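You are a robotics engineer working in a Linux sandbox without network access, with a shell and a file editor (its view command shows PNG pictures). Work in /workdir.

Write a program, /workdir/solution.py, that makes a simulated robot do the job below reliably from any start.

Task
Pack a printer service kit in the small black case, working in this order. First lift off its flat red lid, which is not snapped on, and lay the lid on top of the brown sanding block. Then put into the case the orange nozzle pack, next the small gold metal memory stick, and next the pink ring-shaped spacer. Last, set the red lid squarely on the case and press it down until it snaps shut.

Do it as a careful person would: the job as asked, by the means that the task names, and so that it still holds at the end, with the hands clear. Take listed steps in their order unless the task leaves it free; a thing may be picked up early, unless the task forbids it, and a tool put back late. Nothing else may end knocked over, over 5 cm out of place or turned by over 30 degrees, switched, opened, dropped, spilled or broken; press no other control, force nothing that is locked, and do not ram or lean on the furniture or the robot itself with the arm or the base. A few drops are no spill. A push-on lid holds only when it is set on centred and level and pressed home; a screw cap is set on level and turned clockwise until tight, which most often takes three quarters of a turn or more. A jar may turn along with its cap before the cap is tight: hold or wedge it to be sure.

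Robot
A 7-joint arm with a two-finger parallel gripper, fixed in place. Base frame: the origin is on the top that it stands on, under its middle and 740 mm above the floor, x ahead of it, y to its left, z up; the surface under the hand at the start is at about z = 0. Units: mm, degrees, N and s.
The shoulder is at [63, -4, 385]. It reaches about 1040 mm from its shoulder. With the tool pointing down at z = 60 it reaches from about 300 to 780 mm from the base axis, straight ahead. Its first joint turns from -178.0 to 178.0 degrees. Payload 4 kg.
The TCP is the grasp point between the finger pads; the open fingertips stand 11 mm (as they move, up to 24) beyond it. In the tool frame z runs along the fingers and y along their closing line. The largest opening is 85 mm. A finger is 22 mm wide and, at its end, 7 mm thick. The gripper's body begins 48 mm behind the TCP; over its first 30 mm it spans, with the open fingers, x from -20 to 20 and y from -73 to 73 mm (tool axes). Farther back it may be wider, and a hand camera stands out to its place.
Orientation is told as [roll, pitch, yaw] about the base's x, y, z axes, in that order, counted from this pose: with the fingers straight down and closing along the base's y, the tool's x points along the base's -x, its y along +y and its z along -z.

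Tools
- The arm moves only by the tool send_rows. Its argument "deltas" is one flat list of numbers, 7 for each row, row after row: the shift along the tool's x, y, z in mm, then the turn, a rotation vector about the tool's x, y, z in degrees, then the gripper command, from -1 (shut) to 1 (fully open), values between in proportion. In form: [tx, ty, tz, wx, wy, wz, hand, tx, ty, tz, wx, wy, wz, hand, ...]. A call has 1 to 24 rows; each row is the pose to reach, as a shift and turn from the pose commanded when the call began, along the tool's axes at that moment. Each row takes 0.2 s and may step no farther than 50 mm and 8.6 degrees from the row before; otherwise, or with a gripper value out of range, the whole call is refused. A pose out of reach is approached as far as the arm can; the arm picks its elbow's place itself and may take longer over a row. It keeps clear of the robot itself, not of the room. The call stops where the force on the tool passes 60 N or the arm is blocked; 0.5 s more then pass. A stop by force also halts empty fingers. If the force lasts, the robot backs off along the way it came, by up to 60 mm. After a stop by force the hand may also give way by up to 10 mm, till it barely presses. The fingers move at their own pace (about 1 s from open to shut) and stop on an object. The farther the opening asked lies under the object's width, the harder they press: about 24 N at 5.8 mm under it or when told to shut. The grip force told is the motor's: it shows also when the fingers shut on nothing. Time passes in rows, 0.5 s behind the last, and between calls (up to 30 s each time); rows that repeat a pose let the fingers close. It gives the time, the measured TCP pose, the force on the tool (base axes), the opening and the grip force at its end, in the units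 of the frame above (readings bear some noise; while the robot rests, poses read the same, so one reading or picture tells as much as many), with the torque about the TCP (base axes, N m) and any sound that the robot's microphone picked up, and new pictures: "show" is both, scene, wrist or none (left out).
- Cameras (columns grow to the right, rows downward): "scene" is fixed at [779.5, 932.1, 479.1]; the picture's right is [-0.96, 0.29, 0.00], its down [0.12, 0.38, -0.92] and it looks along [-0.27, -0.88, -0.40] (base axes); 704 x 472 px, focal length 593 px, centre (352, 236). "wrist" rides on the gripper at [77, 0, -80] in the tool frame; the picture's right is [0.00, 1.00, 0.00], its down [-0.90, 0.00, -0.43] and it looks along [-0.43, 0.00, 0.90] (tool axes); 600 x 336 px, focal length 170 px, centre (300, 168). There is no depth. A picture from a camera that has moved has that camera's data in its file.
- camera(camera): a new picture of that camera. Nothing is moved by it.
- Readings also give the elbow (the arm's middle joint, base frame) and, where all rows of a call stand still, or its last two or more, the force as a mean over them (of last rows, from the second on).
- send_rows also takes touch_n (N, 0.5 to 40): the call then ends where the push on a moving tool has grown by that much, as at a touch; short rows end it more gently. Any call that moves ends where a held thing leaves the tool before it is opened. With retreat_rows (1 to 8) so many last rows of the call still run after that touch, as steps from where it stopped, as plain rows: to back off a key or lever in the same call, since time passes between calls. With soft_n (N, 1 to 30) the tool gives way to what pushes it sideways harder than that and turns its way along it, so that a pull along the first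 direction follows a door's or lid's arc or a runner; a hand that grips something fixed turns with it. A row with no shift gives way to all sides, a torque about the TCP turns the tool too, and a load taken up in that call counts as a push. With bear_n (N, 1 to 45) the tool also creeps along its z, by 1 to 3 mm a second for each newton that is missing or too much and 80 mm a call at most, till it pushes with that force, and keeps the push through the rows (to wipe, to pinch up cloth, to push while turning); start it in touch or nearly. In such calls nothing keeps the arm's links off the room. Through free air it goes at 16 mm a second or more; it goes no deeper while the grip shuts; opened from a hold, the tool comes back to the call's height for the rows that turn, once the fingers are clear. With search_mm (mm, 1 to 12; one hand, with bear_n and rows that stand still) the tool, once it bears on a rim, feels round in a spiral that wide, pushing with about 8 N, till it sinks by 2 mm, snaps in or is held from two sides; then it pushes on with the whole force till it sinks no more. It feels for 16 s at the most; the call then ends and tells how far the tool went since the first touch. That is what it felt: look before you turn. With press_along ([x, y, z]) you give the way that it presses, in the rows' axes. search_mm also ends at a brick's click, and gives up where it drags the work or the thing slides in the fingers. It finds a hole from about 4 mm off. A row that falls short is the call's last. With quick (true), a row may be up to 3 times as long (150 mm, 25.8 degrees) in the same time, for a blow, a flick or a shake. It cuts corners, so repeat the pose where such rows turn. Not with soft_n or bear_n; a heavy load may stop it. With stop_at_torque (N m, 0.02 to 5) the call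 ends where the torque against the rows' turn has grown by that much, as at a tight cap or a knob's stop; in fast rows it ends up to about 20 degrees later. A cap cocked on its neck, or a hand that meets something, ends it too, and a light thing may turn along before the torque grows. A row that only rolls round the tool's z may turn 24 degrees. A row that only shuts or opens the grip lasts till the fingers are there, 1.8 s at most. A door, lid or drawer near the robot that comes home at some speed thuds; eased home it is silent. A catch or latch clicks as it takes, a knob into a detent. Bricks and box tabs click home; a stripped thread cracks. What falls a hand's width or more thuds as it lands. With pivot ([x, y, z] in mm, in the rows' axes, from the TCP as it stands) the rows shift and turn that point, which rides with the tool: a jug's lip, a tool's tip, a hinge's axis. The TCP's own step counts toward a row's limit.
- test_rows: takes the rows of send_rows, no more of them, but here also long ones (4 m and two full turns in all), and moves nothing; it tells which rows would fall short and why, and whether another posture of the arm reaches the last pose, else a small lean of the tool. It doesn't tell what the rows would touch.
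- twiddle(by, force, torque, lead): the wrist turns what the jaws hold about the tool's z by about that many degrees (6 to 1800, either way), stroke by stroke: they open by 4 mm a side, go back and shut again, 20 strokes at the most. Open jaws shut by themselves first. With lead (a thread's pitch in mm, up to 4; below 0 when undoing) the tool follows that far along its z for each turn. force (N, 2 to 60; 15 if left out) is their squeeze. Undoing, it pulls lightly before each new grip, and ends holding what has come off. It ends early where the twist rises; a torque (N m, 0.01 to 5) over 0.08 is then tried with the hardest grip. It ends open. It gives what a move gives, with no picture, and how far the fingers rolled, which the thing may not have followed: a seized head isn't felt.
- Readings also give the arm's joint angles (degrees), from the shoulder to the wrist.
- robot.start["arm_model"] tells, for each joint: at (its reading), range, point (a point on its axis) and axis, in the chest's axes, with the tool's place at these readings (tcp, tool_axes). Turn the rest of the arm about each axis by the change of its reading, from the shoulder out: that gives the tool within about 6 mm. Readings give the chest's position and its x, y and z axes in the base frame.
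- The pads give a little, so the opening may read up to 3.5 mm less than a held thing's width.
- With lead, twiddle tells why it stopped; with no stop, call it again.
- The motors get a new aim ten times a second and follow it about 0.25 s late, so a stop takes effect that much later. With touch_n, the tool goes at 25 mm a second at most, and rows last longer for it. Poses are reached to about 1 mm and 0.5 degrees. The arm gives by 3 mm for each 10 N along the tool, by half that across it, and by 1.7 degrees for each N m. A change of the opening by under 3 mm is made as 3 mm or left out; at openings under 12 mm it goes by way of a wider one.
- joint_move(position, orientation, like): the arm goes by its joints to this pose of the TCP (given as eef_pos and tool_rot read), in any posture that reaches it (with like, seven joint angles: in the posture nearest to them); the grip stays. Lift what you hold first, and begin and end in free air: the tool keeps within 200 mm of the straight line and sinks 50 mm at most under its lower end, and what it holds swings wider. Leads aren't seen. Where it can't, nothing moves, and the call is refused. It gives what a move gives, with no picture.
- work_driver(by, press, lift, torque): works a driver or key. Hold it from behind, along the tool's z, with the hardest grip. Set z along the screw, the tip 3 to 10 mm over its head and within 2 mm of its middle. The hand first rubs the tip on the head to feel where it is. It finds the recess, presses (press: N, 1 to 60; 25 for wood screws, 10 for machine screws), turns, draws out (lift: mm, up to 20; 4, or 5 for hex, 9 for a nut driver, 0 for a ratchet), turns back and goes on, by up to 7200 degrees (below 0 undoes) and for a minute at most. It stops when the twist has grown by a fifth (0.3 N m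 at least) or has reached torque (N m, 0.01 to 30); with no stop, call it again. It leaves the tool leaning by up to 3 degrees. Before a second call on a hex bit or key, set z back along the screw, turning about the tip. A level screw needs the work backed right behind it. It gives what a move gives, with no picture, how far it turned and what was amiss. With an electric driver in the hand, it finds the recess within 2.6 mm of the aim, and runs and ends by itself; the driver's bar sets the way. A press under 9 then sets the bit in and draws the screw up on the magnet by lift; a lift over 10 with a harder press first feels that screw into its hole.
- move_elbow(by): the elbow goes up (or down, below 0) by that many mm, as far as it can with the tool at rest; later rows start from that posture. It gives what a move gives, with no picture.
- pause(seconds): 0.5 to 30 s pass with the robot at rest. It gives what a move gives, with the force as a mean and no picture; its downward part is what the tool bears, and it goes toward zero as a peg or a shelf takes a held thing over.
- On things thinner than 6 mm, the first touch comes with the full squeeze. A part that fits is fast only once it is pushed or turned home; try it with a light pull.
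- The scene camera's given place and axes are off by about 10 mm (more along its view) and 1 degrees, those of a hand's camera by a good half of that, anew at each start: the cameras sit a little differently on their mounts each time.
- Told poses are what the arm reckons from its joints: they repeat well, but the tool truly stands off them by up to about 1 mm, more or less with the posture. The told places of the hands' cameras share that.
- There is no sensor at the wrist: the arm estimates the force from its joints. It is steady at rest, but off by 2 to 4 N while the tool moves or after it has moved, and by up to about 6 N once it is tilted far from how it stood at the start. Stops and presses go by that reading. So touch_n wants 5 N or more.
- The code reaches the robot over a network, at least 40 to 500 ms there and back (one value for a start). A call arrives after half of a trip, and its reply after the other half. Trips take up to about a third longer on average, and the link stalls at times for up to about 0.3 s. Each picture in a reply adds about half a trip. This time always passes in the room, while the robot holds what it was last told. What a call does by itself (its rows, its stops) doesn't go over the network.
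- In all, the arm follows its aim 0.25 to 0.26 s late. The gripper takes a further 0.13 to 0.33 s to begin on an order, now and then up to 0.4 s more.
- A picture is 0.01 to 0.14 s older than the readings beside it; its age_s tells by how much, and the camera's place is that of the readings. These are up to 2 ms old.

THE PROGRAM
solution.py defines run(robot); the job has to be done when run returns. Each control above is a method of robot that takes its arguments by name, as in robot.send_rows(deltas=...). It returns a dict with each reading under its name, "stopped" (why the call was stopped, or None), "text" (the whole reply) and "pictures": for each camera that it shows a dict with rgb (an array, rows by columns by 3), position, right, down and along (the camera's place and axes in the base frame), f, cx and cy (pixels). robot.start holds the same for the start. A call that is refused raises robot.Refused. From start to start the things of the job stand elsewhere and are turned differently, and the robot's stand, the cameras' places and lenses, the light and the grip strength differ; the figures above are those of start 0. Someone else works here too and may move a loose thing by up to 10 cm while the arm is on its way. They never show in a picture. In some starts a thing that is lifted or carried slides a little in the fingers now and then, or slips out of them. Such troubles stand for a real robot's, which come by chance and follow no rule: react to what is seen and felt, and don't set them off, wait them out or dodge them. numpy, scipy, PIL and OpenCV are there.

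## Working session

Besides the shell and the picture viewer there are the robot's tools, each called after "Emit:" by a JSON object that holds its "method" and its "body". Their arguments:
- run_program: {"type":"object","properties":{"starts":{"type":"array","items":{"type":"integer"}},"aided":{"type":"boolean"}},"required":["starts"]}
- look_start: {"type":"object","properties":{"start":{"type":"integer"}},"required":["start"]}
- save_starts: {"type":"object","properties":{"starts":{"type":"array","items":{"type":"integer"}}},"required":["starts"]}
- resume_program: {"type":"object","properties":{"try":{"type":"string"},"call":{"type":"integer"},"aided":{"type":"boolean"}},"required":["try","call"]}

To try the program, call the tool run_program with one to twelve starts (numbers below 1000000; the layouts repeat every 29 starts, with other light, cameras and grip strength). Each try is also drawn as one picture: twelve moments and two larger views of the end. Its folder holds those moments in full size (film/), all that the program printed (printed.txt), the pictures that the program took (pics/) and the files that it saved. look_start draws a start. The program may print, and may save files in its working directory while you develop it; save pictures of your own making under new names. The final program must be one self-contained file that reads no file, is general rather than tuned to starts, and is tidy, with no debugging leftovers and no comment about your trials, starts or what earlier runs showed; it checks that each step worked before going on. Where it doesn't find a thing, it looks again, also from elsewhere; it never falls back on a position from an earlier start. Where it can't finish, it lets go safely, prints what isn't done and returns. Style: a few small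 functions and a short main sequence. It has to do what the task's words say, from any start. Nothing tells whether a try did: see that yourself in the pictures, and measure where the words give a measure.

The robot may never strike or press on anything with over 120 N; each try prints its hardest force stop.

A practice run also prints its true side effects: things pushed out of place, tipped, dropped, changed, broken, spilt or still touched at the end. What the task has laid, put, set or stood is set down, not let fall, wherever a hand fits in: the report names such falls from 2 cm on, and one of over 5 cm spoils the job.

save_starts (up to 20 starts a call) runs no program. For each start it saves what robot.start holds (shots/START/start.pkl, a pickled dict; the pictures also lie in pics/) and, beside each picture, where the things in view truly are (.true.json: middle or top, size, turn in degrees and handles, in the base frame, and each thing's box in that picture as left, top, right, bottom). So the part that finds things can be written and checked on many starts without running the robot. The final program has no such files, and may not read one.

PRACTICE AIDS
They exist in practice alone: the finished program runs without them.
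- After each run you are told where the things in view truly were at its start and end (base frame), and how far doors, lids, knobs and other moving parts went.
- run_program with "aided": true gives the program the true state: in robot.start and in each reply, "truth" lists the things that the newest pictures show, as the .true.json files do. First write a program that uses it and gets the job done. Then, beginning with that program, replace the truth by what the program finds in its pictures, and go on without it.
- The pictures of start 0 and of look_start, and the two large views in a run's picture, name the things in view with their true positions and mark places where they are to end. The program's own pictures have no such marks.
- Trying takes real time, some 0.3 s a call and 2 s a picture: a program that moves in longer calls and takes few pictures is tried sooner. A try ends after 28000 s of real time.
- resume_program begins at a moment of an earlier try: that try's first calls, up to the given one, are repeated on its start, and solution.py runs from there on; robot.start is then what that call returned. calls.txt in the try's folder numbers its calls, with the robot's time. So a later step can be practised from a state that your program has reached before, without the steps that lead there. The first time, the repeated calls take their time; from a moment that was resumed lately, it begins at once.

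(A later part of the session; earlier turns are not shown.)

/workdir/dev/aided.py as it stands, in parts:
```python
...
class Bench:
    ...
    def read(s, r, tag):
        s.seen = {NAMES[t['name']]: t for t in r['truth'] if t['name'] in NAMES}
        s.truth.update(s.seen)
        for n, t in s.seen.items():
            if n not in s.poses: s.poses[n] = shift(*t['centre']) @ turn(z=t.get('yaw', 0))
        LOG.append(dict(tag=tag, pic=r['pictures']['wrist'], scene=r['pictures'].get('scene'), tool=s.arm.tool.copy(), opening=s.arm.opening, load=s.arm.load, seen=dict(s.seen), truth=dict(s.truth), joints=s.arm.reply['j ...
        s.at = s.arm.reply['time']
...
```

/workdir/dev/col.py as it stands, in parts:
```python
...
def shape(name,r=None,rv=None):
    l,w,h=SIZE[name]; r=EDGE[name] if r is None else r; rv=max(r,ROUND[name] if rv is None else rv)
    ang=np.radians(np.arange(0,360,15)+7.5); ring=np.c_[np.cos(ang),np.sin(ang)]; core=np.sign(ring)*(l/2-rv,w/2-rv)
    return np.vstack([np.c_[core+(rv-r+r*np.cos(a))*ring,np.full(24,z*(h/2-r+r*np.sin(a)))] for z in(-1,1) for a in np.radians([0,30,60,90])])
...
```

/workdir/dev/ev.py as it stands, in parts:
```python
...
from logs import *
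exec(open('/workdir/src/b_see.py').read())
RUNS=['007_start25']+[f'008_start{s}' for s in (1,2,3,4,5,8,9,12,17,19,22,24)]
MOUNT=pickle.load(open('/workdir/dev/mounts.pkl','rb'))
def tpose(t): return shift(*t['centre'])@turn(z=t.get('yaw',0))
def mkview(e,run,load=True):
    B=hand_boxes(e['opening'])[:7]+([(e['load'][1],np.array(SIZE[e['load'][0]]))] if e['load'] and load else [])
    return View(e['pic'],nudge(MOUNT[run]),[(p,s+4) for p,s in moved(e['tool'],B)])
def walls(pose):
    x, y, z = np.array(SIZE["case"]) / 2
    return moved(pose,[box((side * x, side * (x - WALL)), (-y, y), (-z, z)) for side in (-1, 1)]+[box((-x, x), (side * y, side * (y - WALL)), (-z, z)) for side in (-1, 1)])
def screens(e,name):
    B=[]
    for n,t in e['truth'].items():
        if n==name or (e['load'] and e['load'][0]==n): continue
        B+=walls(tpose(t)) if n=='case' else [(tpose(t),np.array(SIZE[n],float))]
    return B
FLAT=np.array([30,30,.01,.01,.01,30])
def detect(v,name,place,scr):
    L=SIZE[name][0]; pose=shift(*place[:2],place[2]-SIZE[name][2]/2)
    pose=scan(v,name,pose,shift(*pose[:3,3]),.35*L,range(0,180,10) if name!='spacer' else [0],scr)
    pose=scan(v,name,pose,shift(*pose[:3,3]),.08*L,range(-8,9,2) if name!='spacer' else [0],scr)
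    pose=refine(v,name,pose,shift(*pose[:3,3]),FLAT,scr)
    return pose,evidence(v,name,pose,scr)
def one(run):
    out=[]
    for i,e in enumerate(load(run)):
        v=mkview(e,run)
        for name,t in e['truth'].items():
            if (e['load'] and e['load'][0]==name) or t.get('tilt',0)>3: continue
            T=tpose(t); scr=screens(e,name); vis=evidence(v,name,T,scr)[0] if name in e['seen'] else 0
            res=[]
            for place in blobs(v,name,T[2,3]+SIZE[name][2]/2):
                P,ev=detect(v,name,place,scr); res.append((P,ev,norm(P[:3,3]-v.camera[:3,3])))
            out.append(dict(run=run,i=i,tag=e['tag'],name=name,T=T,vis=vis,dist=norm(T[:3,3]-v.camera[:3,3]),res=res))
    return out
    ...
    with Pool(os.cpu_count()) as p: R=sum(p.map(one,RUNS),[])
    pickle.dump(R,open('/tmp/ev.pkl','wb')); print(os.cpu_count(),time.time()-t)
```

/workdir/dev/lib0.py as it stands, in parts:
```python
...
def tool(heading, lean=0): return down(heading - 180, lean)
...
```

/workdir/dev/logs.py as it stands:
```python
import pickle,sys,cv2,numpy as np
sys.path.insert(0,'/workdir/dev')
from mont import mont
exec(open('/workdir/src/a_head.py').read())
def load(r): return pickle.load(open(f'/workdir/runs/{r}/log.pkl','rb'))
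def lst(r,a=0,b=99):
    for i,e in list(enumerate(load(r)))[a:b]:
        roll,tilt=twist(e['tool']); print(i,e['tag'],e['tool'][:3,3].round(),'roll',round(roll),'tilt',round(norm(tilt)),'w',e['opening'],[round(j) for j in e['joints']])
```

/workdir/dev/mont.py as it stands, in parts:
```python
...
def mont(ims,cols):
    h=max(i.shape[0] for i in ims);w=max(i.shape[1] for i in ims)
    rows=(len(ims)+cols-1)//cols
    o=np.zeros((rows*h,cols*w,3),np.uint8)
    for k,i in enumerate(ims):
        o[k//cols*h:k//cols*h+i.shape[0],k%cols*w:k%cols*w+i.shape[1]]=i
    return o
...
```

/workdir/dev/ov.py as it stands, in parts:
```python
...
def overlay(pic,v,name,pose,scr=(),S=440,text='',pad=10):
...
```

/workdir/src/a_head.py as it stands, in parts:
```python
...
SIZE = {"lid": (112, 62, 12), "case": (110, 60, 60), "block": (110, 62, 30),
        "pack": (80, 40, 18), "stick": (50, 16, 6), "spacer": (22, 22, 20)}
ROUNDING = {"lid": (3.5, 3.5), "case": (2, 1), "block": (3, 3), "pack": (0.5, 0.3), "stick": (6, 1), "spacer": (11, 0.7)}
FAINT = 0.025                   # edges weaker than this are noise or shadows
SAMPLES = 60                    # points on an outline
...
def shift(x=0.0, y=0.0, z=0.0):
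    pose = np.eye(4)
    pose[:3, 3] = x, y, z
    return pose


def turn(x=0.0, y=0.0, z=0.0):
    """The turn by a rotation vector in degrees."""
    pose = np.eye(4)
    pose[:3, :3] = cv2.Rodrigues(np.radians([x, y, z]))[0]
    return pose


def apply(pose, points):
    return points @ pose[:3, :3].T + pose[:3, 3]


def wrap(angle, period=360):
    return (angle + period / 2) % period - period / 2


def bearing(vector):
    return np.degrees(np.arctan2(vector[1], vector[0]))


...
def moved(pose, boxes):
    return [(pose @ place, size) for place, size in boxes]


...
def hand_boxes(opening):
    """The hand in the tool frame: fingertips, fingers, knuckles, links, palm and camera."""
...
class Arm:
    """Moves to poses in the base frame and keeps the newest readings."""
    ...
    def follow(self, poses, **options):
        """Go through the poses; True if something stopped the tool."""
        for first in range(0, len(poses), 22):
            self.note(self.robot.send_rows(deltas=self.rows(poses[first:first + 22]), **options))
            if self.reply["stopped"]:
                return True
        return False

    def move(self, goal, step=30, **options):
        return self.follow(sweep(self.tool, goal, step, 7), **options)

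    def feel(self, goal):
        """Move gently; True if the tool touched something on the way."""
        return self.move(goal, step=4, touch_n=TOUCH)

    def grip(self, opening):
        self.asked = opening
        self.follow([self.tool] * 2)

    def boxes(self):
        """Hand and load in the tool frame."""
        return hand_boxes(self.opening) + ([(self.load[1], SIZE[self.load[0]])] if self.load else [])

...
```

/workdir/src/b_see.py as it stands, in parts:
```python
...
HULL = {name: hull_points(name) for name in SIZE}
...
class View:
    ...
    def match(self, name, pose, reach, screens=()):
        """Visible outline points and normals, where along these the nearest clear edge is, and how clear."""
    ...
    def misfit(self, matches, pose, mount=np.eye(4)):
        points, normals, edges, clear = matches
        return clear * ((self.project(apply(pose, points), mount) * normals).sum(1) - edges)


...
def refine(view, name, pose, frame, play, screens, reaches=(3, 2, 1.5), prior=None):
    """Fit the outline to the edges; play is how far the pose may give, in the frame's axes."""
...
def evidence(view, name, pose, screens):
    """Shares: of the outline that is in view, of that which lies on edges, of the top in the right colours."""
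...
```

View /tmp/a.png

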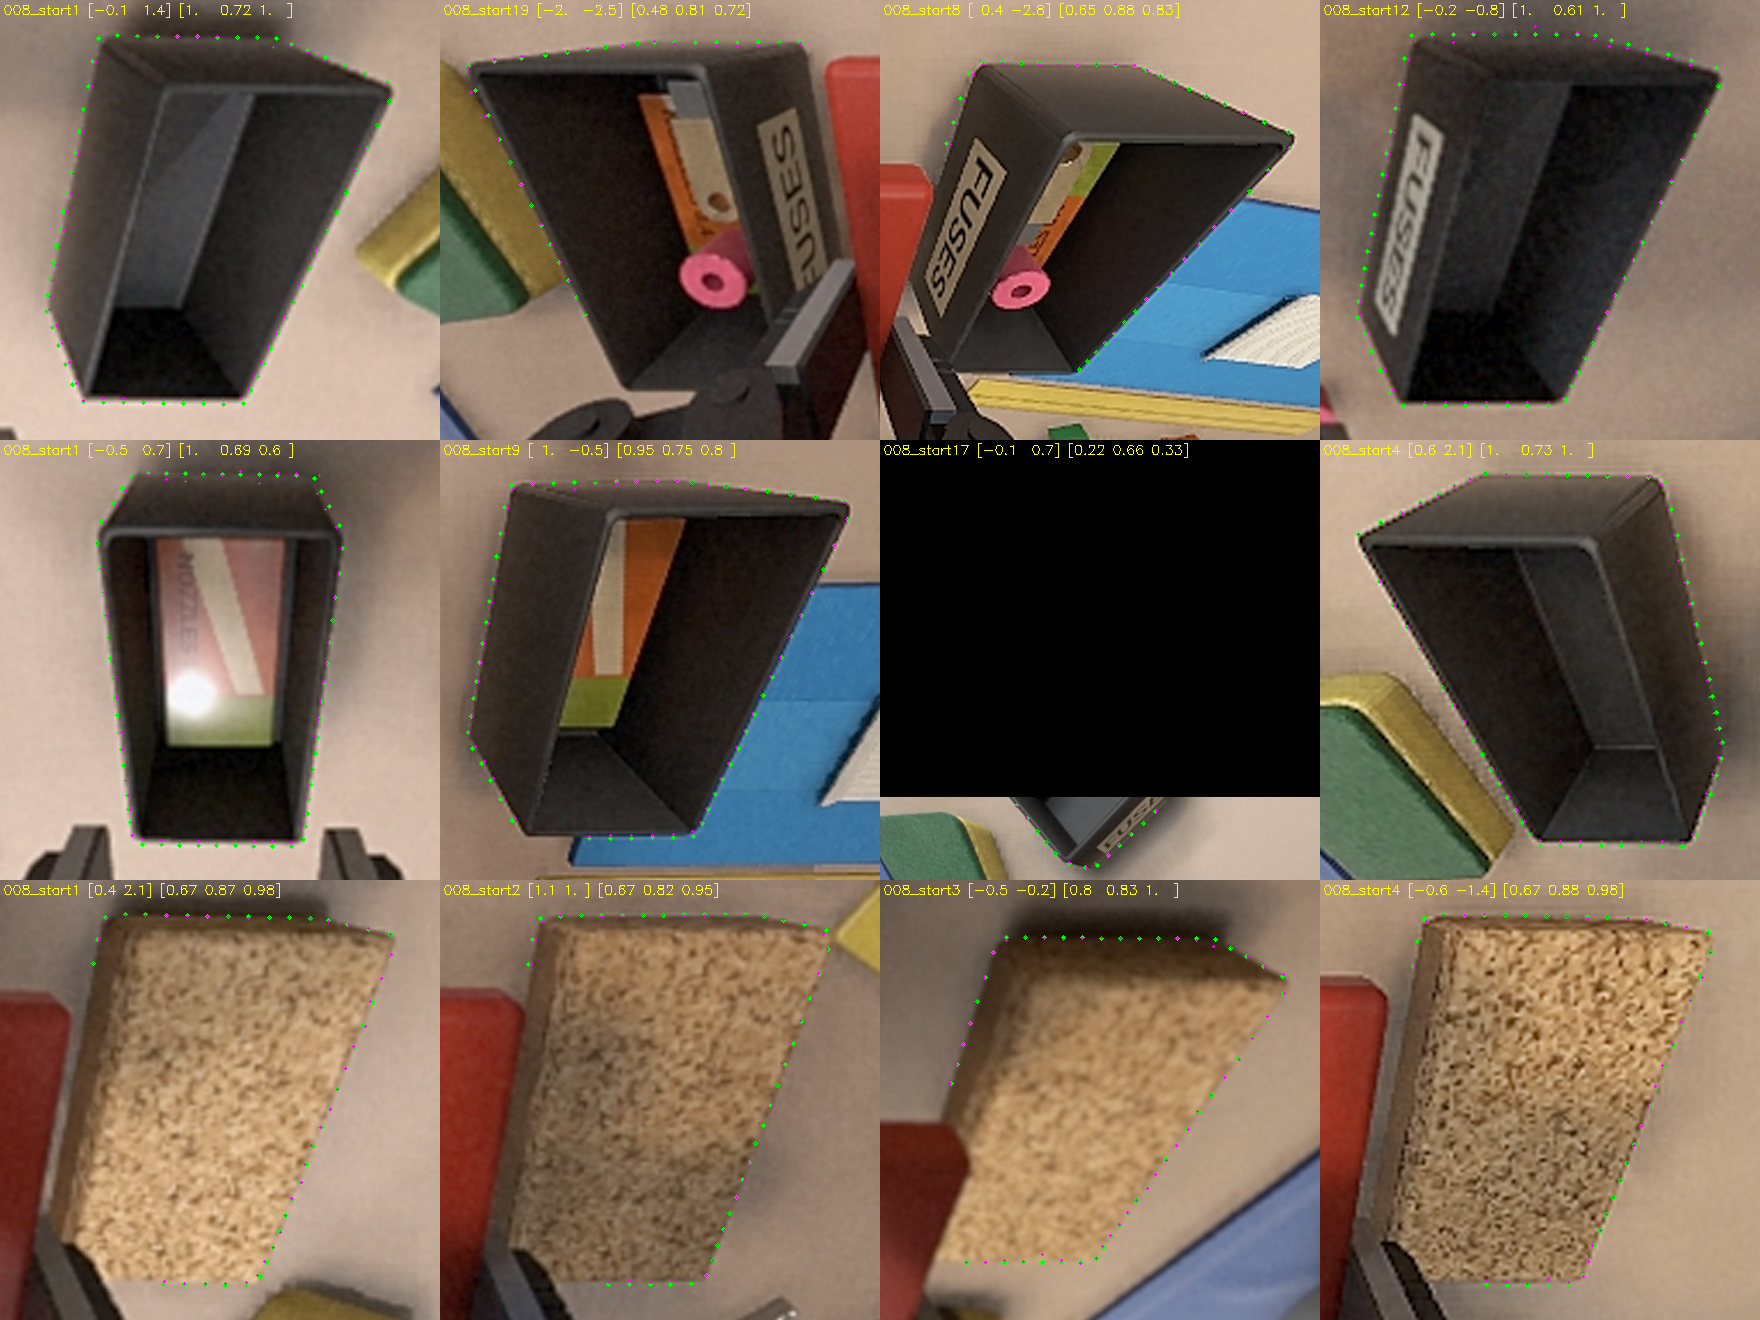

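```bash
cd /workdir && cat > dev/shapefit.py <<'E'
import sys; sys.path.insert(0,'/workdir/dev')
from ev import *
def hull(name,p):
    l,w,h=SIZE[name]; dl,dw,corner,et,eb=p; l+=dl; w+=dw
    ang=np.radians(np.arange(7.5,360,15)); ring=np.c_[np.cos(ang),np.sin(ang)]; core=np.sign(ring)*(l/2-corner,w/2-corner)
    return np.vstack([np.c_[core+(corner-e+e*np.cos(a))*ring,np.full(24,s*(h/2-e+e*np.sin(a)))] for s,e in((-1,eb),(1,et)) for a in np.radians([0,30,60,90])])
name=sys.argv[1]; p=np.array(eval(sys.argv[2]),float); free=eval(sys.argv[3]) if len(sys.argv)>3 else range(5)
D=[]
for run in RUNS:
    for e in load(run):
        t=e['seen'].get(name)
        if not t or t.get('tilt',0)>1 or (e['load'] and e['load'][0]==name): continue
        T=tpose(t); scr=screens(e,name)
        if norm(T[:3,3]-np.array(e['pic']['position']))>300: continue
        v=mkview(e,run)
        if evidence(v,name,T,scr)[0]>.8: v.masks={name:v.masks[name]}; D.append((v,T,scr))
D=D[::max(1,len(D)//40)]
def cost(p):
    HULL[name]=hull(name,p); o=[]
    for v,T,scr in D:
        P=refine(v,name,T,shift(*T[:3,3]),FLAT,scr,(2,1.5)); m=v.match(name,P,1.5,scr); r=v.misfit(m,P)
        o.append((np.mean(np.minimum(abs(r),1)),norm(P[:2,3]-T[:2,3]),r.mean()))
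    return np.mean(o,0)
best=cost(p); print(len(D),p,best.round(3))
for step in (1.5,.75):
    for rep in range(2):
        for k in free:
            for d in (step,-step):
                q=p.copy(); q[k]+=d
                if q[2:].min()<0.1: continue
                c=cost(q)
                if c[0]<best[0]: p,best=q,c; break
    print(name,p,best.round(3))
E
export OMP_NUM_THREADS=1 OPENBLAS_NUM_THREADS=1
(timeout 500 python3 dev/shapefit.py case "[0,0,4,1,4]"; timeout 200 python3 dev/shapefit.py stick "[0,0,6,1,1]") > /tmp/o1 & (timeout 250 python3 dev/shapefit.py block "[0,0,4,4,4]";timeout 250 python3 dev/shapefit.py lid "[0,0,3.5,3.5,3.5]"; timeout 200 python3 dev/shapefit.py pack "[0,0,.5,.5,.5]") > /tmp/o2; wait; cat /tmp/o1 /tmp/o2
```

```text
47 [0. 0. 4. 1. 4.] [0.392 1.228 0.342]
case [ 3.  -1.5  4.   1.   2.5] [ 0.263  1.547 -0.04 ]
case [ 3.   -0.75  4.    1.75  2.5 ] [0.219 1.512 0.015]
71 [0. 0. 6. 1. 1.] [0.423 1.002 0.275]
stick [3.  0.  3.  2.5 4. ] [0.345 1.306 0.174]
stick [4.5  0.   3.   1.75 4.75] [0.328 1.734 0.171]
11 [0. 0. 4. 4. 4.] [0.332 1.111 0.106]
block [0.  1.5 4.  4.  5.5] [0.305 1.013 0.11 ]
block [0.   1.5  4.   4.   4.75] [0.301 0.891 0.149]
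59 [0.  0.  3.5 3.5 3.5] [0.274 0.93  0.234]
lid [0.  0.  3.5 5.  2. ] [0.202 1.002 0.032]
lid [0.  0.  3.5 5.  2. ] [0.202 1.002 0.032]
34 [0.  0.  0.5 0.5 0.5] [0.333 0.837 0.227]
pack [0.  0.  2.  2.  0.5] [0.239 0.847 0.058]
pack [0.   0.   1.25 2.   0.5 ] [0.237 0.868 0.063]
```

```bash
cd /workdir && cat > dev/resid.py <<'E'
import sys; sys.path.insert(0,'/workdir/dev')
from ev import *
from collections import defaultdict
def hull(name,p):
    l,w,h=SIZE[name]; dl,dw,corner,et,eb=p; l+=dl; w+=dw
    ang=np.radians(np.arange(7.5,360,15)); ring=np.c_[np.cos(ang),np.sin(ang)]; core=np.sign(ring)*(l/2-corner,w/2-corner)
    return np.vstack([np.c_[core+(corner-e+e*np.cos(a))*ring,np.full(24,s*(h/2-e+e*np.sin(a)))] for s,e in((-1,eb),(1,et)) for a in np.radians([0,30,60,90])])
HULL['case']=hull('case',[0,0,4,1,3]); HULL['block']=hull('block',[0,0,4,4,4]); HULL['lid']=hull('lid',[0,0,3.5,3.5,3.5])
A=defaultdict(list)
for run in RUNS:
    for e in load(run):
        v=None
        for name,t in e['seen'].items():
            if t.get('tilt',0)>1 or (e['load'] and e['load'][0]==name) or name in('stick',): continue
            T=tpose(t); scr=screens(e,name); d=norm(T[:3,3]-np.array(e['pic']['position']))
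            if d>330: continue
            v=v or mkview(e,run)
            m=v.match(name,T,3,scr); r=v.misfit(m,T)/np.maximum(m[3],1e-6); l,w,h=SIZE[name]
            for p,n,rr,c in zip(m[0],m[1],r,m[3]):
                if c<.7: continue
                z='top' if p[2]>h/2-4 else 'bot' if p[2]<-h/2+4 else 'vert'
                s='long' if abs(p[0])<l/2-6 else 'short' if abs(p[1])<w/2-6 else 'corner'
                A[name,z,s].append(rr)
                A[name,'dir','down' if n[1]>.7 else 'up' if n[1]<-.7 else 'right' if n[0]>0 else 'left'].append(rr)
for k in sorted(A):
    if len(A[k])>30: print(k,len(A[k]),np.percentile(A[k],[25,50,75]).round(2))
E
python3 dev/resid.py
```

```text
('block', 'bot', 'corner') 197 [-1.17 -0.54  0.03]
('block', 'bot', 'long') 836 [-1.52 -1.09 -0.64]
('block', 'bot', 'short') 423 [-0.83 -0.2   0.22]
('block', 'dir', 'down') 702 [-0.33  0.29  0.93]
('block', 'dir', 'left') 1084 [-1.42 -0.46  0.32]
('block', 'dir', 'right') 715 [-0.32  0.53  1.28]
('block', 'dir', 'up') 1702 [-1.08 -0.37  0.29]
('block', 'top', 'corner') 145 [-0.23  0.43  1.08]
('block', 'top', 'long') 601 [0.01 0.78 1.56]
('block', 'top', 'short') 336 [-0.17  0.38  1.  ]
('block', 'vert', 'corner') 671 [-0.89 -0.32  0.33]
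('block', 'vert', 'long') 480 [-0.96  0.42  1.15]
('block', 'vert', 'short') 514 [-0.5   0.14  0.51]
('case', 'bot', 'corner') 406 [-0.2   0.31  0.95]
('case', 'bot', 'long') 1386 [-0.78 -0.22  0.32]
('case', 'bot', 'short') 1201 [-0.26  0.43  1.23]
('case', 'dir', 'down') 969 [0.22 0.77 1.27]
('case', 'dir', 'left') 1955 [-0.1   0.52  1.15]
('case', 'dir', 'right') 1914 [-0.09  0.55  1.25]
('case', 'dir', 'up') 3144 [-0.43  0.26  1.  ]
('case', 'top', 'corner') 505 [0.06 0.73 1.39]
('case', 'top', 'long') 2116 [0.14 0.71 1.36]
('case', 'top', 'short') 841 [0.32 0.84 1.24]
('case', 'vert', 'corner') 1527 [-0.07  0.51  1.06]
('lid', 'bot', 'corner') 344 [-0.21  0.39  0.86]
('lid', 'bot', 'long') 1075 [-0.84 -0.06  0.69]
('lid', 'bot', 'short') 1131 [-0.47  0.18  0.79]
('lid', 'dir', 'down') 1974 [-0.12  0.33  0.71]
('lid', 'dir', 'left') 2363 [-0.36  0.15  0.56]
('lid', 'dir', 'right') 2179 [-0.03  0.37  0.78]
('lid', 'dir', 'up') 2198 [-0.42  0.26  0.92]
('lid', 'top', 'corner') 780 [-0.04  0.38  0.79]
('lid', 'top', 'long') 3875 [-0.17  0.29  0.73]
('lid', 'top', 'short') 1414 [0.02 0.31 0.66]
('lid', 'vert', 'corner') 95 [-0.17  0.44  1.  ]
('pack', 'bot', 'corner') 194 [-0.18  0.46  1.05]
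('pack', 'bot', 'long') 302 [0.13 0.72 1.19]
('pack', 'bot', 'short') 238 [-0.19  0.37  0.8 ]
('pack', 'dir', 'down') 1225 [-0.36  0.17  0.72]
('pack', 'dir', 'left') 1456 [-0.19  0.21  0.65]
('pack', 'dir', 'right') 1533 [-0.35  0.11  0.64]
('pack', 'dir', 'up') 673 [-0.11  0.38  0.9 ]
('pack', 'top', 'corner') 677 [-0.35  0.16  0.67]
('pack', 'top', 'long') 2587 [-0.32  0.11  0.59]
('pack', 'top', 'short') 752 [-0.27  0.21  0.7 ]
('pack', 'vert', 'corner') 137 [-0.08  0.47  1.48]
('spacer', 'bot', 'corner') 662 [-0.3   0.2   0.65]
('spacer', 'bot', 'long') 502 [-0.47  0.    0.37]
('spacer', 'bot', 'short') 516 [-0.34  0.27  0.81]
('spacer', 'dir', 'down') 1351 [-0.01  0.41  0.86]
('spacer', 'dir', 'left') 1225 [-0.1   0.58  1.08]
('spacer', 'dir', 'right') 1098 [-0.42  0.09  0.83]
('spacer', 'dir', 'up') 1157 [-0.38  0.12  0.5 ]
('spacer', 'top', 'corner') 932 [-0.16  0.41  0.93]
('spacer', 'top', 'long') 746 [-0.17  0.47  0.89]
('spacer', 'top', 'short') 800 [-0.13  0.41  0.99]
('spacer', 'vert', 'corner') 221 [-0.06  0.36  0.75]
('spacer', 'vert', 'long') 132 [-0.22  0.15  0.73]
('spacer', 'vert', 'short') 320 [0.06 0.49 0.96]
```

```bash
cd /workdir && tail -22 runs/008_start1/calls.txt | cut -c1-150; cat > dev/e5.py <<'E'

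def run(robot):
    arm = Arm(robot); arm.asked = 0
    def truth():
        arm.follow([arm.tool], show='wrist'); t = {x['name']: x for x in arm.reply['truth']}
        return t.get('fuse case lid'), t.get('fuse case')
    lid, case = truth(); print(lid, case, arm.tool[:3, 3])
    base = shift(z=67 - lid['centre'][2]) @ arm.tool
    for k, off in enumerate(OFFS):
        goal = base @ shift(off[0], off[1]) @ turn(z=off[2])
        arm.move(shift(z=15) @ goal); t = arm.feel(shift(z=-6) @ goal)
        z = arm.tool[2, 3] - goal[2, 3]
        arm.grip(72); arm.move(shift(z=40) @ goal); l1, c1 = truth(); arm.grip(0)
        arm.feel(shift(z=20) @ goal); arm.follow([arm.tool] * 6, bear_n=20); zz = arm.tool[2, 3] - goal[2, 3]; f = arm.reply['ft_force']
        arm.move(shift(z=50) @ goal); arm.grip(85); l2, c2 = truth()
        print(off, 'touch', t, round(z, 1), [(x['centre'], x['yaw'], x['tilt']) for x in (l1, l2)], c2 and c2['centre'], 'press', round(zz, 1), f, arm.snapped)
        if arm.snapped: break
        arm.move(goal, step=10); arm.grip(0); arm.move(shift(z=15) @ goal)
E
cat src/a_head.py dev/e5.py > solution.py; echo "OFFS=[(0,6,0),(6,0,0),(0,0,8),(0,4,0),(4,0,0),(0,0,5),(0,3,0),(3,0,0),(0,0,3),(0,2,0),(0,1,0),(0,0,0)]" >> solution.py
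```

```text
77 130.8 s test_rows
78 134.2 s send_rows
79 135.0 s send_rows
80 135.8 s send_rows
81 139.2 s send_rows
82 141.2 s send_rows
83 142.4 s send_rows
84 144.0 s send_rows
85 144.8 s send_rows
86 146.4 s send_rows
87 147.2 s send_rows
88 148.0 s send_rows
89 149.9 s send_rows
90 151.1 s send_rows
91 152.4 s send_rows
92 153.2 s send_rows
93 154.6 s send_rows
94 155.5 s send_rows
95 157.2 s send_rows
96 159.0 s send_rows
97 160.4 s send_rows
98 161.2 s send_rows
```

Emit:
{"method": "resume_program", "body": {"try": "runs/008_start1", "call": 88, "aided": true}}

```text
start 1: the program ran to its end; ended at 203 s after 40 calls; force stops 0; side effects: none; picture: runs/010_start1/film.png
truly, at the start (base frame, mm): fuse case lid middle [363.0, 228.0, 67.0], turned -57.0 degrees; sanding block middle [381.0, 68.0, 15.0], turned -62.0 degrees; nozzle pack middle [708.0, 428.0, 9.0], turned 170.0 degrees; fuse case middle [362.0, 228.0, 30.0], turned -57.0 degrees; metal memory stick middle [414.0, 406.0, 3.0], turned -171.0 degrees; pink printed spacer middle [470.0, 124.0, 10.0], turned 34.0 degrees; steel tweezers middle [434.0, -30.0, 4.0], turned 166.0 degrees; tweezer leaf middle [437.0, -36.0, 4.0], turned to -0.0 degrees (shut 0.0, open 4.0); pink printed cube middle [588.0, -38.0, 13.0], turned 116.0 degrees; grey printed bracket middle [490.0, -102.0, 18.0], turned -32.0 degrees; sponge middle [250.0, 150.0, 16.0]; blue printed gear middle [585.0, -100.0, 10.0], turned 79.0 degrees; cross screwdriver middle [480.0, -170.0, 15.0], turned -178.0 degrees; wire brush middle [300.0, -118.0, 20.0], turned -179.0 degrees; blue printed hook middle [651.0, -73.0, 8.0], turned -106.0 degrees; green printed cube middle [710.0, -15.0, 13.0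], turned -143.0 degrees
truly, at the end (base frame, mm): fuse case lid middle [362.0, 228.0, 66.0], turned -65.0 degrees; sanding block middle [382.0, 68.0, 15.0], turned -62.0 degrees; fuse case middle [362.0, 228.0, 30.0], turned -57.0 degrees; pink printed spacer middle [351.0, 244.0, 32.0], turned 48.0 degrees; sponge middle [250.0, 150.0, 16.0]; tweezer leaf middle [437.0, -36.0, 4.0], turned to -0.0 degrees (shut 0.0, open 4.0); steel tweezers middle [434.0, -30.0, 4.0], turned 166.0 degrees; grey printed bracket middle [490.0, -102.0, 18.0], turned -32.0 degrees; pink printed cube middle [588.0, -38.0, 13.0], turned 116.0 degrees; wire brush middle [300.0, -118.0, 20.0], turned -179.0 degrees; microfibre cloth middle [23.0, 55.0, 3.0], its own corners [[174.0, 222.0, 3.0], [-142.0, 205.0, 4.0], [-128.0, -111.0, 3.0], [190.0, -96.0, 5.0]], 100% lying open; blue printed gear middle [585.0, -100.0, 10.0], turned 79.0 degrees; spare build plate middle [750.0, 140.0, 3.0], turned 180.0 degrees; cross screwdriver middle [480.0, -170.0, 15.0], turned -178.0 degrees; blue printed hook middle [651.0, -73.0, 8.0], turned -106.0 degrees; green printed cube middle [710.0, -15.0, 13.0], turned -143.0 degrees
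truly, parts that move: tweezer leaf turns from 0 (shut) to 4 (open) degrees: -0 at the start, -0 to -0 on the way, -0 at the end
{'name': 'fuse case lid', 'centre': [362.0, 228.0, 84.0], 'size': [112.0, 62.0, 12.0], 'yaw': -57.0, 'tilt': 0, 'foot_top_z': [78.0, 90.0]} {'name': 'fuse case', 'centre': [362.0, 228.0, 30.0], 'size': [110.0, 60.0, 60.0], 'yaw': -57.0, 'tilt': 0, 'foot_top_z': [0.0, 60.0]} [362.1 228.2  97.3]
(0, 6, 0) touch True -0.9 [([357.0, 225.0, 66.0], -57.0, 0), ([358.0, 225.0, 66.0], -57.0, 0)] [362.0, 228.0, 30.0] press 15.3 [-1.0, -0.9, 20.4] False
(6, 0, 0) touch True 0.1 [([364.0, 223.0, 66.0], -57.0, 0), ([365.0, 224.0, 66.0], -57.0, 0)] [363.0, 229.0, 30.0] press 15.4 [-3.9, -2.9, 22.0] False
(0, 0, 8) touch True 1.5 [([362.0, 228.0, 67.0], -65.0, 0), ([362.0, 228.0, 66.0], -65.0, 0)] [362.0, 228.0, 30.0] press 15.8 [-0.8, -2.5, 20.4] True
```

```bash
cd /workdir && cat src/a_head.py dev/e5.py > solution.py; echo "OFFS=[(0,5,0),(0,4,0),(4,0,0),(0,3,0),(3,0,0),(0,2,0),(0,1,0),(0,0,0)]" >> solution.py
```

```text
(no output)
```

Emit:
{"method": "resume_program", "body": {"try": "runs/008_start1", "call": 88, "aided": true}}

```text
start 1: the program ran to its end; ended at 183 s after 26 calls; force stops 0; side effects: none; picture: runs/011_start1/film.png
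truly, at the start (base frame, mm): fuse case lid middle [363.0, 228.0, 67.0], turned -57.0 degrees; sanding block middle [381.0, 68.0, 15.0], turned -62.0 degrees; nozzle pack middle [708.0, 428.0, 9.0], turned 170.0 degrees; fuse case middle [362.0, 228.0, 30.0], turned -57.0 degrees; metal memory stick middle [414.0, 406.0, 3.0], turned -171.0 degrees; pink printed spacer middle [470.0, 124.0, 10.0], turned 34.0 degrees; steel tweezers middle [434.0, -30.0, 4.0], turned 166.0 degrees; tweezer leaf middle [437.0, -36.0, 4.0], turned to -0.0 degrees (shut 0.0, open 4.0); pink printed cube middle [588.0, -38.0, 13.0], turned 116.0 degrees; grey printed bracket middle [490.0, -102.0, 18.0], turned -32.0 degrees; sponge middle [250.0, 150.0, 16.0]; blue printed gear middle [585.0, -100.0, 10.0], turned 79.0 degrees; cross screwdriver middle [480.0, -170.0, 15.0], turned -178.0 degrees; wire brush middle [300.0, -118.0, 20.0], turned -179.0 degrees; blue printed hook middle [651.0, -73.0, 8.0], turned -106.0 degrees; green printed cube middle [710.0, -15.0, 13.0], turned -143.0 degrees
truly, at the end (base frame, mm): fuse case lid middle [358.0, 226.0, 66.0], turned -58.0 degrees; sanding block middle [382.0, 68.0, 15.0], turned -62.0 degrees; fuse case middle [363.0, 228.0, 30.0], turned -57.0 degrees; sponge middle [250.0, 150.0, 16.0]; tweezer leaf middle [437.0, -36.0, 4.0], turned to -0.0 degrees (shut 0.0, open 4.0); steel tweezers middle [434.0, -30.0, 4.0], turned 166.0 degrees; grey printed bracket middle [490.0, -102.0, 18.0], turned -32.0 degrees; pink printed cube middle [588.0, -38.0, 13.0], turned 116.0 degrees; wire brush middle [300.0, -118.0, 20.0], turned -179.0 degrees; microfibre cloth middle [23.0, 55.0, 3.0], its own corners [[174.0, 222.0, 3.0],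 [-142.0, 205.0, 4.0], [-128.0, -111.0, 3.0], [190.0, -96.0, 5.0]], 100% lying open; blue printed gear middle [585.0, -100.0, 10.0], turned 79.0 degrees; spare build plate middle [750.0, 140.0, 3.0], turned 180.0 degrees; cross screwdriver middle [480.0, -170.0, 15.0], turned -178.0 degrees; blue printed hook middle [651.0, -73.0, 8.0], turned -106.0 degrees; green printed cube middle [710.0, -15.0, 13.0], turned -143.0 degrees
truly, parts that move: tweezer leaf turns from 0 (shut) to 4 (open) degrees: -0 at the start, -0 to -0 on the way, -0 at the end
{'name': 'fuse case lid', 'centre': [362.0, 228.0, 84.0], 'size': [112.0, 62.0, 12.0], 'yaw': -57.0, 'tilt': 0, 'foot_top_z': [78.0, 90.0]} {'name': 'fuse case', 'centre': [362.0, 228.0, 30.0], 'size': [110.0, 60.0, 60.0], 'yaw': -57.0, 'tilt': 0, 'foot_top_z': [0.0, 60.0]} [362.1 228.2  97.3]
(0, 5, 0) touch True -0.9 [([357.0, 225.0, 66.0], -57.0, 0), ([358.0, 226.0, 66.0], -57.0, 0)] [362.0, 228.0, 30.0] press 15.7 [-2.9, -1.8, 20.2] False
(0, 4, 0) touch True 0.4 [([358.0, 226.0, 66.0], -57.0, 0), ([358.0, 226.0, 66.0], -58.0, 0)] [363.0, 228.0, 30.0] press 15.5 [-3.9, -2.7, 19.6] True
```

```bash
cd /workdir && python3 - <<'E'
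s=open('src/a_head.py').read()
a=s.index('ROUNDING = '); b=s.index('FAINT =')
s=s[:a]+'''ROUNDING = {"lid": (3.5, 3.5), "case": (4, 2), "block": (4, 4), "pack": (1, 0.8), "stick": (8, 0.8), "spacer": (11, 1)}
PLUG = 12                       # length of the stick's plug
'''+s[b:]
open('src/a_head.py','w').write(s)
E
cat > src/b_see.py <<'E'


# ---------------------------------------------------------------- seeing

def hull_points(name):
    """Points that span the thing: a box with rounded corners and edges. The stick counts without its plug."""
    (length, width, height), (corner, edge) = SIZE[name], ROUNDING[name]
    angles = np.radians(np.arange(7.5, 360, 15))
    ring = np.c_[np.cos(angles), np.sin(angles)]
    core = np.sign(ring) * (length / 2 - corner, width / 2 - corner)
    points = np.vstack([np.c_[core + (corner - edge + edge * np.cos(a)) * ring,
                              np.full(len(ring), side * (height / 2 - edge + edge * np.sin(a)))]
                        for side in (-1, 1) for a in np.radians([0, 30, 60, 90])])
    return np.minimum(points, (length / 2 - PLUG, width, height)) if name == "stick" else points


def top_points(name):
    """Points spread over the thing's top face."""
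    low, high = HULL[name].min(0), HULL[name].max(0)
    return np.array([(low + high) / 2 + (high - low) * (share * np.cos(a), share * np.sin(a), 0.5)
                     for share in (0.28, 0.4) for a in np.radians(range(0, 360, 24))])


HULL = {name: hull_points(name) for name in SIZE}
TOP = {name: top_points(name) for name in SIZE}


def unscreened(eye, points, boxes):
    """Which of the points can be seen from eye past the boxes."""
    seen = np.ones(len(points), bool)
    for pose, size in boxes:
        start = apply(inv(pose), eye)
        reach = (np.outer((-0.5, 0.5), size)[:, None] - start) / (apply(inv(pose), points) - start + 1e-9)
        seen &= np.maximum(reach.min(0).max(1), 0) > np.minimum(reach.max(0).min(1), 0.98)
    return seen


def sample(image, pixels):
    grid = pixels.reshape(-1, pixels.shape[-2], 2).astype(np.float32)
    return cv2.remap(image, grid, None, cv2.INTER_LINEAR).reshape(pixels.shape[:-1] + image.shape[2:])


def edge_map(rgb):
    """Squared colour gradient with its angle doubled, so that both polarities count alike."""
    light = (rgb / 255) ** GAMMA
    channels = cv2.GaussianBlur(light, (0, 0), 0.7) @ np.float32([[0.6, 0.7, -1.5], [0.6, 0, 3], [0.6, -0.7, -1.5]])
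    gradient = (cv2.Scharr(channels, -1, 1, 0) + 1j * cv2.Scharr(channels, -1, 0, 1)) / 32 / GAMMA
    squared = (gradient ** 2).sum(2) / (cv2.GaussianBlur(light, (0, 0), 8).mean(2) + 0.16 / GAMMA) ** 2
    return np.dstack([squared.real, squared.imag]).astype(np.float32)


def colour_masks(rgb, smooth):
    """Where each thing's colours show. They are taken relative to the table's, which undoes the colour cast."""
    log = np.log(cv2.GaussianBlur(rgb, (0, 0), 0.8) + 8)
    tint = np.array([log[..., 0] - log[..., 1], log[..., 2] - log[..., 1], log.max(2)])
    tan = smooth & (abs(tint[0] - 0.22) < 0.17) & (abs(tint[1] + 0.18) < 0.18) & (tint[2] > 4.3)
    red, blue, light = tint - np.reshape(np.median(tint[:, tan], 1) if tan.any() else (0.16, -0.16, 5.1), (3, 1, 1))
    glare = (light > 0.12) & (red < -0.05) & (red + blue < 0.03)
    return {"lid": (red > 0.35) & (blue < 0.12) & (blue > 0.1 - 0.45 * red),
            "case": light < -1.1,
            "block": (abs(red - 0.12) < 0.08) & (abs(blue + 0.27) < 0.11) & ~smooth,
            "pack": (red > 0.15) & (blue < 0.1 - 0.6 * red) & (light > -1) | (abs(red + 0.17) < 0.1) & (blue < -0.15) | glare,
            "stick": (abs(red + 0.07) < 0.13) & (abs(red + blue + 0.17) < 0.11) & (light > -0.9) | glare,
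            "spacer": (red > 0.2) & (blue > 0.12),
            "table": smooth & (abs(red + blue) < 0.1) & (abs(red) < 0.15) & (light > -1.3)}


class View:
    """A picture with its camera's pose; the parts that show the hand are blanked out."""

    def __init__(self, picture, mount=np.eye(4), hand=()):
        axes = np.array([picture["right"], picture["down"], picture["along"]]).T
        self.camera = shift(*picture["position"]) @ turn(*Rotation.from_matrix(axes).as_rotvec(degrees=True)) @ mount
        self.f, self.centre = picture["f"], np.array([picture["cx"], picture["cy"]]) - 0.5
        rgb = picture["rgb"].astype(np.float32)
        grid = np.dstack(np.meshgrid(np.arange(0.5, rgb.shape[1], 2), np.arange(0.5, rgb.shape[0], 2)))
        far = self.camera[:3, 3] + 10 * self.rays(grid.reshape(-1, 2))
        clear = unscreened(self.camera[:3, 3], far, hand).reshape(grid.shape[:2]).astype(np.float32)
        self.clear = cv2.erode(cv2.resize(clear, rgb.shape[1::-1]), np.ones((5, 5)), borderValue=0)
        self.edges = edge_map(rgb) * self.clear[..., None]
        smooth = cv2.blur(norm(self.edges, axis=2), (5, 5)) < FAINT ** 2
        self.masks = {name: mask * self.clear for name, mask in colour_masks(rgb, smooth).items()}

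    def rays(self, pixels):
        return np.c_[pixels - self.centre, np.full(len(pixels), self.f)] @ self.camera[:3, :3].T

    def project(self, points, mount=np.eye(4)):
        local = apply(inv(self.camera @ mount), points)
        return self.centre + self.f * local[..., :2] / np.maximum(local[..., 2:], 1)

    def sees(self, points, screens):
        return (sample(self.clear, self.project(points)) > 0.9) & unscreened(self.camera[:3, 3], points, screens)

    def outline(self, name, pose, count):
        """Points of the thing that lie on its outline, and the outline's outward normals in the picture."""
        points = HULL[name]
        pixels = self.project(apply(pose, points))
        first = cv2.convexHull(pixels.astype(np.float32), returnPoints=False)[:, 0]
        second = np.roll(first, -1)
        sides = pixels[second] - pixels[first]
        lengths = norm(sides, axis=1)
        marks = (np.arange(count) + 0.5) / count * lengths.sum()
        k = np.searchsorted(lengths.cumsum(), marks)
        back = ((lengths.cumsum()[k] - marks) / lengths[k])[:, None]
        return points[second[k]] * (1 - back) + points[first[k]] * back, sides[k, ::-1] * (1, -1) / lengths[k, None]

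    def contrast(self, pixels, normals):
        """Strength of the edges that run across the normals."""
        edges, (x, y) = sample(self.edges, pixels), normals.T
        return np.sqrt(np.maximum(edges[..., 0] * (x * x - y * y) + edges[..., 1] * 2 * x * y, 0))

    def match(self, name, pose, reach, screens=()):
        """Visible outline points and normals, where along these the nearest clear edge is, and how clear."""
        points, normals = self.outline(name, pose, SAMPLES)
        pixels = self.project(apply(pose, points))
        steps = np.arange(-reach - 1, reach + 1.1, 0.5)
        profile = self.contrast(pixels + steps[:, None, None] * normals, normals)
        peaks = (profile * (profile >= np.maximum(np.roll(profile, 1, 0), np.roll(profile, -1, 0))))[2:-2]
        k, i = (peaks * np.exp(-(steps[2:-2, None] / reach) ** 2)).argmax(0), np.arange(SAMPLES)
        left, top, right = profile[k, i], profile[k + 2, i], profile[k + 4, i]
        offsets = steps[k + 2] + np.clip((right - left) / np.maximum(4 * top - 2 * left - 2 * right, 1e-6), -0.5, 0.5)
        clear = peaks[k, i] ** 2 / (peaks[k, i] ** 2 + FAINT ** 2)
        seen = self.sees(apply(pose, points), screens)
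        return points[seen], normals[seen], ((pixels * normals).sum(1) + offsets)[seen], clear[seen]

    def misfit(self, matches, pose, mount=np.eye(4)):
        points, normals, edges, clear = matches
        return clear * ((self.project(apply(pose, points), mount) * normals).sum(1) - edges)


def nudge(numbers):
    return shift(*numbers[:3]) @ turn(*numbers[3:])


def scan(view, name, pose, frame, span, angles):
    """The best of a grid of poses: the thing slid in the frame's xy plane and turned about its z."""
    grid = np.linspace(-span, span, 15)
    slides = np.array(list(product(grid, grid))) @ frame[:3, :2].T
    best = -np.inf, pose
    for angle in angles:
        turned = frame @ turn(z=angle) @ inv(frame) @ pose
        points, normals = view.outline(name, turned, 32)
        rim, top = (view.project(apply(turned, p) + slides[:, None]) for p in (points, TOP[name]))
        contrast = view.contrast(rim, normals)
        edge = contrast / (contrast + 2 * FAINT) - sample(view.masks[name], rim + 3 * normals) / 2
        score = edge.mean(1) + sample(view.masks[name], top).mean(1) / 2
        if score.max() > best[0]:
            best = score.max(), shift(*slides[score.argmax()]) @ turned
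    return best[1]


def refine(view, name, pose, frame, play, screens):
    """Fit the outline to the edges; play is how far the pose may give, in the frame's axes."""
    def posed(numbers):
        return frame @ nudge(numbers * play) @ inv(frame) @ pose

    numbers = np.zeros(6)
    for reach in (4, 2.5, 1.5):
        matches = view.match(name, posed(numbers), reach, screens)
        numbers = least_squares(lambda x: np.r_[view.misfit(matches, posed(x)), x], numbers,
                                loss="soft_l1", f_scale=0.4, ftol=1e-3).x
    return posed(numbers)


def evidence(view, name, pose, screens):
    """Shares: of the outline that is in view, of that which lies on edges, of the top in the right colours."""
    matches = points, normals, _, clear = view.match(name, pose, 1.5, screens)
    if not len(points):
        return 0, 0, 0, 0, 0
    off = view.misfit(matches, pose) / np.maximum(clear, 1e-6)
    top = apply(pose, TOP[name])
    colour = sample(view.masks[name], view.project(top))[view.sees(top, screens)]
    around = view.project(apply(pose, points)) + 3 * normals
    return (len(off) / SAMPLES, np.mean(clear / (1 + off ** 4)), colour.sum() / max(len(colour), 1),
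            sample(view.masks[name], around).mean(), sample(view.masks["table"], around + 3 * normals).mean())


def patches(view, name, z):
    """Places at that height where a patch of the thing's colours has about its size."""
    mask = cv2.morphologyEx(view.masks[name].astype(np.uint8), cv2.MORPH_CLOSE, np.ones((3, 3)))
    _, _, stats, middles = cv2.connectedComponentsWithStats(cv2.morphologyEx(mask, cv2.MORPH_OPEN, np.ones((2, 2))))
    for area, ray in zip(stats[1:, 4], view.rays(middles[1:])):
        place = view.camera[:3, 3] + ray * (z - view.camera[2, 3]) / min(ray[2], -1)
        square = view.project(place + np.array([(0, 0, 0), (1, 0, 0), (0, 1, 0)]))
        share = area / max(abs(np.linalg.det(square[1:] - square[0])), 1e-9) / np.prod(SIZE[name][:2])
        if area > 8 and 0.15 < share < 6 and 150 < norm(place[:2]) < 1100:
            yield place
E
cat > dev/gam.py <<'E'
import sys; sys.path.insert(0,'/workdir/dev')
import ev; from ev import *
def calibrate(shots,lid):
    play=np.array([8,8,8,1,1,1,30,30,.5,.01,.01,30])
    def mis(x):
        m,p=nudge(x[:6]*play[:6]),lid@nudge(x[6:]*play[6:])
        return np.concatenate([v.misfit(k,p,m) for v,k in shots]+[x])
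    r=least_squares(mis,np.zeros(12),loss='soft_l1',f_scale=.4); return (r.x*play)[:6],np.median(abs(r.fun))
FREE=np.array([30,30,10,3,3,30])
ev.GAMMA=G=float(sys.argv[1]); sel=eval(sys.argv[2]); err={n:[] for n in SIZE}; med=[]
for run in RUNS:
    L=load(run); E=[L[i] for i in sel]; lid=tpose(L[1]['truth']['lid']); shots=[]; MOUNT[run]=np.zeros(6)
    for e in E:
        v=mkview(e,run); P,_=detect(v,'lid',lid[:3,3]+(0,0,6),[]); P=P@turn(z=180*(P[:3,0]@lid[:3,0]<0)); P=refine(v,'lid',P,shift(*P[:3,3]),FREE,[]); shots.append((v,v.match('lid',P,1.5)))
    MOUNT[run],m=calibrate(shots,lid); med.append(m)
    for e in L[5:]:
        name={'held lid':'case','held pack':'case','held stick':'case','held spacer':'case'}.get(e['tag'],e['tag']); t=e['seen'].get(name)
        if not t or t.get('tilt',0)>1: continue
        T=tpose(t); v=mkview(e,run); scr=screens(e,name)
        if norm(T[:3,3]-v.camera[:3,3])>260: continue
        R=[refine(v,name,T@turn(z=a),shift(*T[:3,3]),FLAT,scr) for a in ((0,180) if name=='stick' else (0,))]
        P=max(R,key=lambda P:evidence(v,name,P,scr)[1]); evd=evidence(v,name,P,scr)
        if evd[0]>.45: err[name].append((norm(P[:2,3]-T[:2,3]),evd[1],bearing(P[:,0])-bearing(T[:,0])))
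print(G,sel,'med',np.round(np.mean(med),2))
for n,a in err.items():
    if a: a=np.array(a); print('  ',n,len(a),np.percentile(a[:,0],[50,90,100]).round(2),np.percentile(a[:,1],[5,50]).round(2),np.mean(abs(wrap(a[:,2]))<90).round(2))
if len(sys.argv)>3: pickle.dump(MOUNT,open('/workdir/dev/mounts.pkl','wb'))
E
sed -i 's/for place in blobs/for place in patches/; s/\.35\*L,range(0,180,10) if name!=.spacer. else \[0\],scr)/.35*L,range(0,360 if name=="stick" else 180,10) if name!="spacer" else [0])/; s/range(-8,9,2) if name!=.spacer. else \[0\],scr)/range(-8,9,2) if name!="spacer" else [0])/' dev/ev.py
python3 - <<'E'
s=open('/workdir/dev/ev.py').read()
a=s.index('def mkview'); b=s.index('def walls')
s=s[:a]+'''GAMMA=1.5
def mkview(e,run):
    return View(e['pic'],nudge(MOUNT[run]),[(p,s+2) for p,s in moved(e['tool'],hand_boxes(e['opening'])[:7])])
'''+s[b:]
s=s.replace("    B=[]\n","    B=[(e['tool']@e['load'][1],np.array(SIZE[e['load'][0]])+5)] if e['load'] and e['load'][0]!=name else []\n")
open('/workdir/dev/ev.py','w').write(s)
E
export OMP_NUM_THREADS=1 OPENBLAS_NUM_THREADS=1
(python3 dev/gam.py 1 "[1,2,3,4,5]"; python3 dev/gam.py 1.5 "[2,3,4]") > /tmp/o1 2>&1 & (python3 dev/gam.py 1.5 "[1,2,3,4,5]"; python3 dev/gam.py 2.2 "[1,2,3,4,5]") > /tmp/o2 2>&1; wait; cat /tmp/o1 /tmp/o2
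```

```text
1.0 [1, 2, 3, 4, 5] med 0.13
   lid 59 [0.85 1.64 2.33] [0.88 0.98] 1.0
   case 66 [1.19 2.2  2.66] [0.74 0.94] 1.0
   pack 28 [0.83 1.59 1.94] [0.81 0.94] 1.0
   stick 27 [1.37 2.31 3.67] [0.67 0.79] 0.96
   spacer 20 [1.04 1.39 1.9 ] [0.86 0.91] 1.0
1.5 [2, 3, 4] med 0.17
   lid 59 [1.29 1.94 2.4 ] [0.83 0.95] 1.0
   case 69 [1.59 2.51 3.71] [0.72 0.9 ] 1.0
   pack 28 [1.33 1.75 2.49] [0.89 0.95] 1.0
   stick 27 [0.98 1.93 2.46] [0.67 0.79] 0.96
   spacer 20 [1.18 1.72 2.16] [0.8  0.88] 1.0
1.5 [1, 2, 3, 4, 5] med 0.18
   lid 59 [0.94 1.83 2.57] [0.8  0.96] 1.0
   case 66 [1.26 2.17 3.12] [0.74 0.93] 1.0
   pack 28 [0.79 1.49 2.  ] [0.84 0.95] 1.0
   stick 27 [1.19 1.92 2.17] [0.68 0.77] 0.89
   spacer 21 [0.9  1.6  2.07] [0.73 0.86] 1.0
2.2 [1, 2, 3, 4, 5] med 0.27
   lid 59 [1.07 2.14 3.27] [0.67 0.89] 1.0
   case 69 [1.54 3.42 4.29] [0.68 0.87] 1.0
   pack 28 [0.78 2.22 3.68] [0.82 0.95] 1.0
   stick 27 [1.18 2.06 2.28] [0.66 0.78] 0.93
   spacer 19 [1.02 2.15 2.44] [0.7  0.84] 1.0
```

```bash
cd /workdir && export OMP_NUM_THREADS=1 OPENBLAS_NUM_THREADS=1 && python3 dev/gam.py 1 "[1,2,3,4,5]" save >/dev/null && python3 - <<'E'
s=open('/workdir/src/b_see.py').read()
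s=s.replace("    light = (rgb / 255) ** GAMMA\n","").replace("GaussianBlur(light,","GaussianBlur(rgb,").replace(" / 32 / GAMMA"," / 32").replace("0.16 / GAMMA","40")
open('/workdir/src/b_see.py','w').write(s)
E
timeout 560 python3 dev/ev.py && cat > dev/fp.py <<'E'
import sys; sys.path.insert(0,'/workdir/dev')
from ov import *
R=pickle.load(open('/tmp/ev.pkl','rb'))
def score(ev,name): return ev[1]*min(1,ev[2]/.5)*(1-ev[3])**.5
ims=[]
LL={r:load(r) for r in RUNS}
for name in SIZE:
    fp=[];tp=[]
    for r in R:
        if r['name']!=name: continue
        for P,ev,d in r['res']:
            if d>450 or ev[0]<.6: continue
            if norm(P[:2,3]-r['T'][:2,3])>30: fp.append((score(ev,name),r,P,ev,d))
        g=[(score(ev,name),r,P,ev,d) for P,ev,d in r['res'] if norm(P[:2,3]-r['T'][:2,3])<=30 and d<450]
        if g and r['vis']>.6: tp.append(max(g,key=lambda x:x[0]))
    fp.sort(key=lambda x:-x[0]); tp.sort(key=lambda x:x[0])
    print(name,np.percentile([x[0] for x in tp],[2,10,25,50]).round(2),[round(x[0],2) for x in fp[:12]])
    for s,r,P,ev,d in fp[:5]+tp[:4]:
        e=LL[r['run']][r['i']]; im=overlay(e['pic'],mkview(e,r['run']),name,P,screens(e,name),S=210,text=f"{name} {s:.2f} d{d:.0f} e{norm(P[:2,3]-r['T'][:2,3]):.0f}")
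        cv2.putText(im,' '.join(f'{x:.2f}' for x in ev),(3,205),0,.42,(0,255,255),1); ims.append(im)
cv2.imwrite('/tmp/a.png',mont(ims,9))
E
python3 dev/fp.py
```

```text
2 158.78986072540283
lid [0.83 0.87 0.94 0.98] [np.float64(0.63), np.float64(0.6), np.float64(0.57), np.float64(0.56), np.float64(0.55), np.float64(0.55), np.float64(0.54), np.float64(0.51), np.float64(0.51), np.float64(0.49), np.float64(0.47), np.float64(0.47)]
case [0.43 0.7  0.82 0.89] [np.float64(0.68), np.float64(0.63), np.float64(0.61), np.float64(0.6), np.float64(0.57), np.float64(0.56), np.float64(0.54), np.float64(0.51), np.float64(0.5), np.float64(0.49), np.float64(0.49), np.float64(0.49)]
block [0.66 0.75 0.78 0.84] [np.float64(0.59), np.float64(0.58), np.float64(0.56), np.float64(0.45), np.float64(0.43), np.float64(0.43), np.float64(0.42), np.float64(0.42), np.float64(0.41), np.float64(0.41), np.float64(0.41), np.float64(0.4)]
pack [0.63 0.73 0.86 0.92] [np.float64(0.77), np.float64(0.66), np.float64(0.63), np.float64(0.63), np.float64(0.62), np.float64(0.61), np.float64(0.61), np.float64(0.6), np.float64(0.6), np.float64(0.6), np.float64(0.6), np.float64(0.59)]
stick [0.46 0.59 0.66 0.75] [np.float64(0.81), np.float64(0.75), np.float64(0.73), np.float64(0.71), np.float64(0.7), np.float64(0.69), np.float64(0.69), np.float64(0.68), np.float64(0.68), np.float64(0.67), np.float64(0.65), np.float64(0.64)]
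spacer [0.6  0.83 0.91 0.96] [np.float64(0.77), np.float64(0.65), np.float64(0.65), np.float64(0.64), np.float64(0.63), np.float64(0.61), np.float64(0.57), np.float64(0.56), np.float64(0.55), np.float64(0.55), np.float64(0.55), np.float64(0.52)]
```

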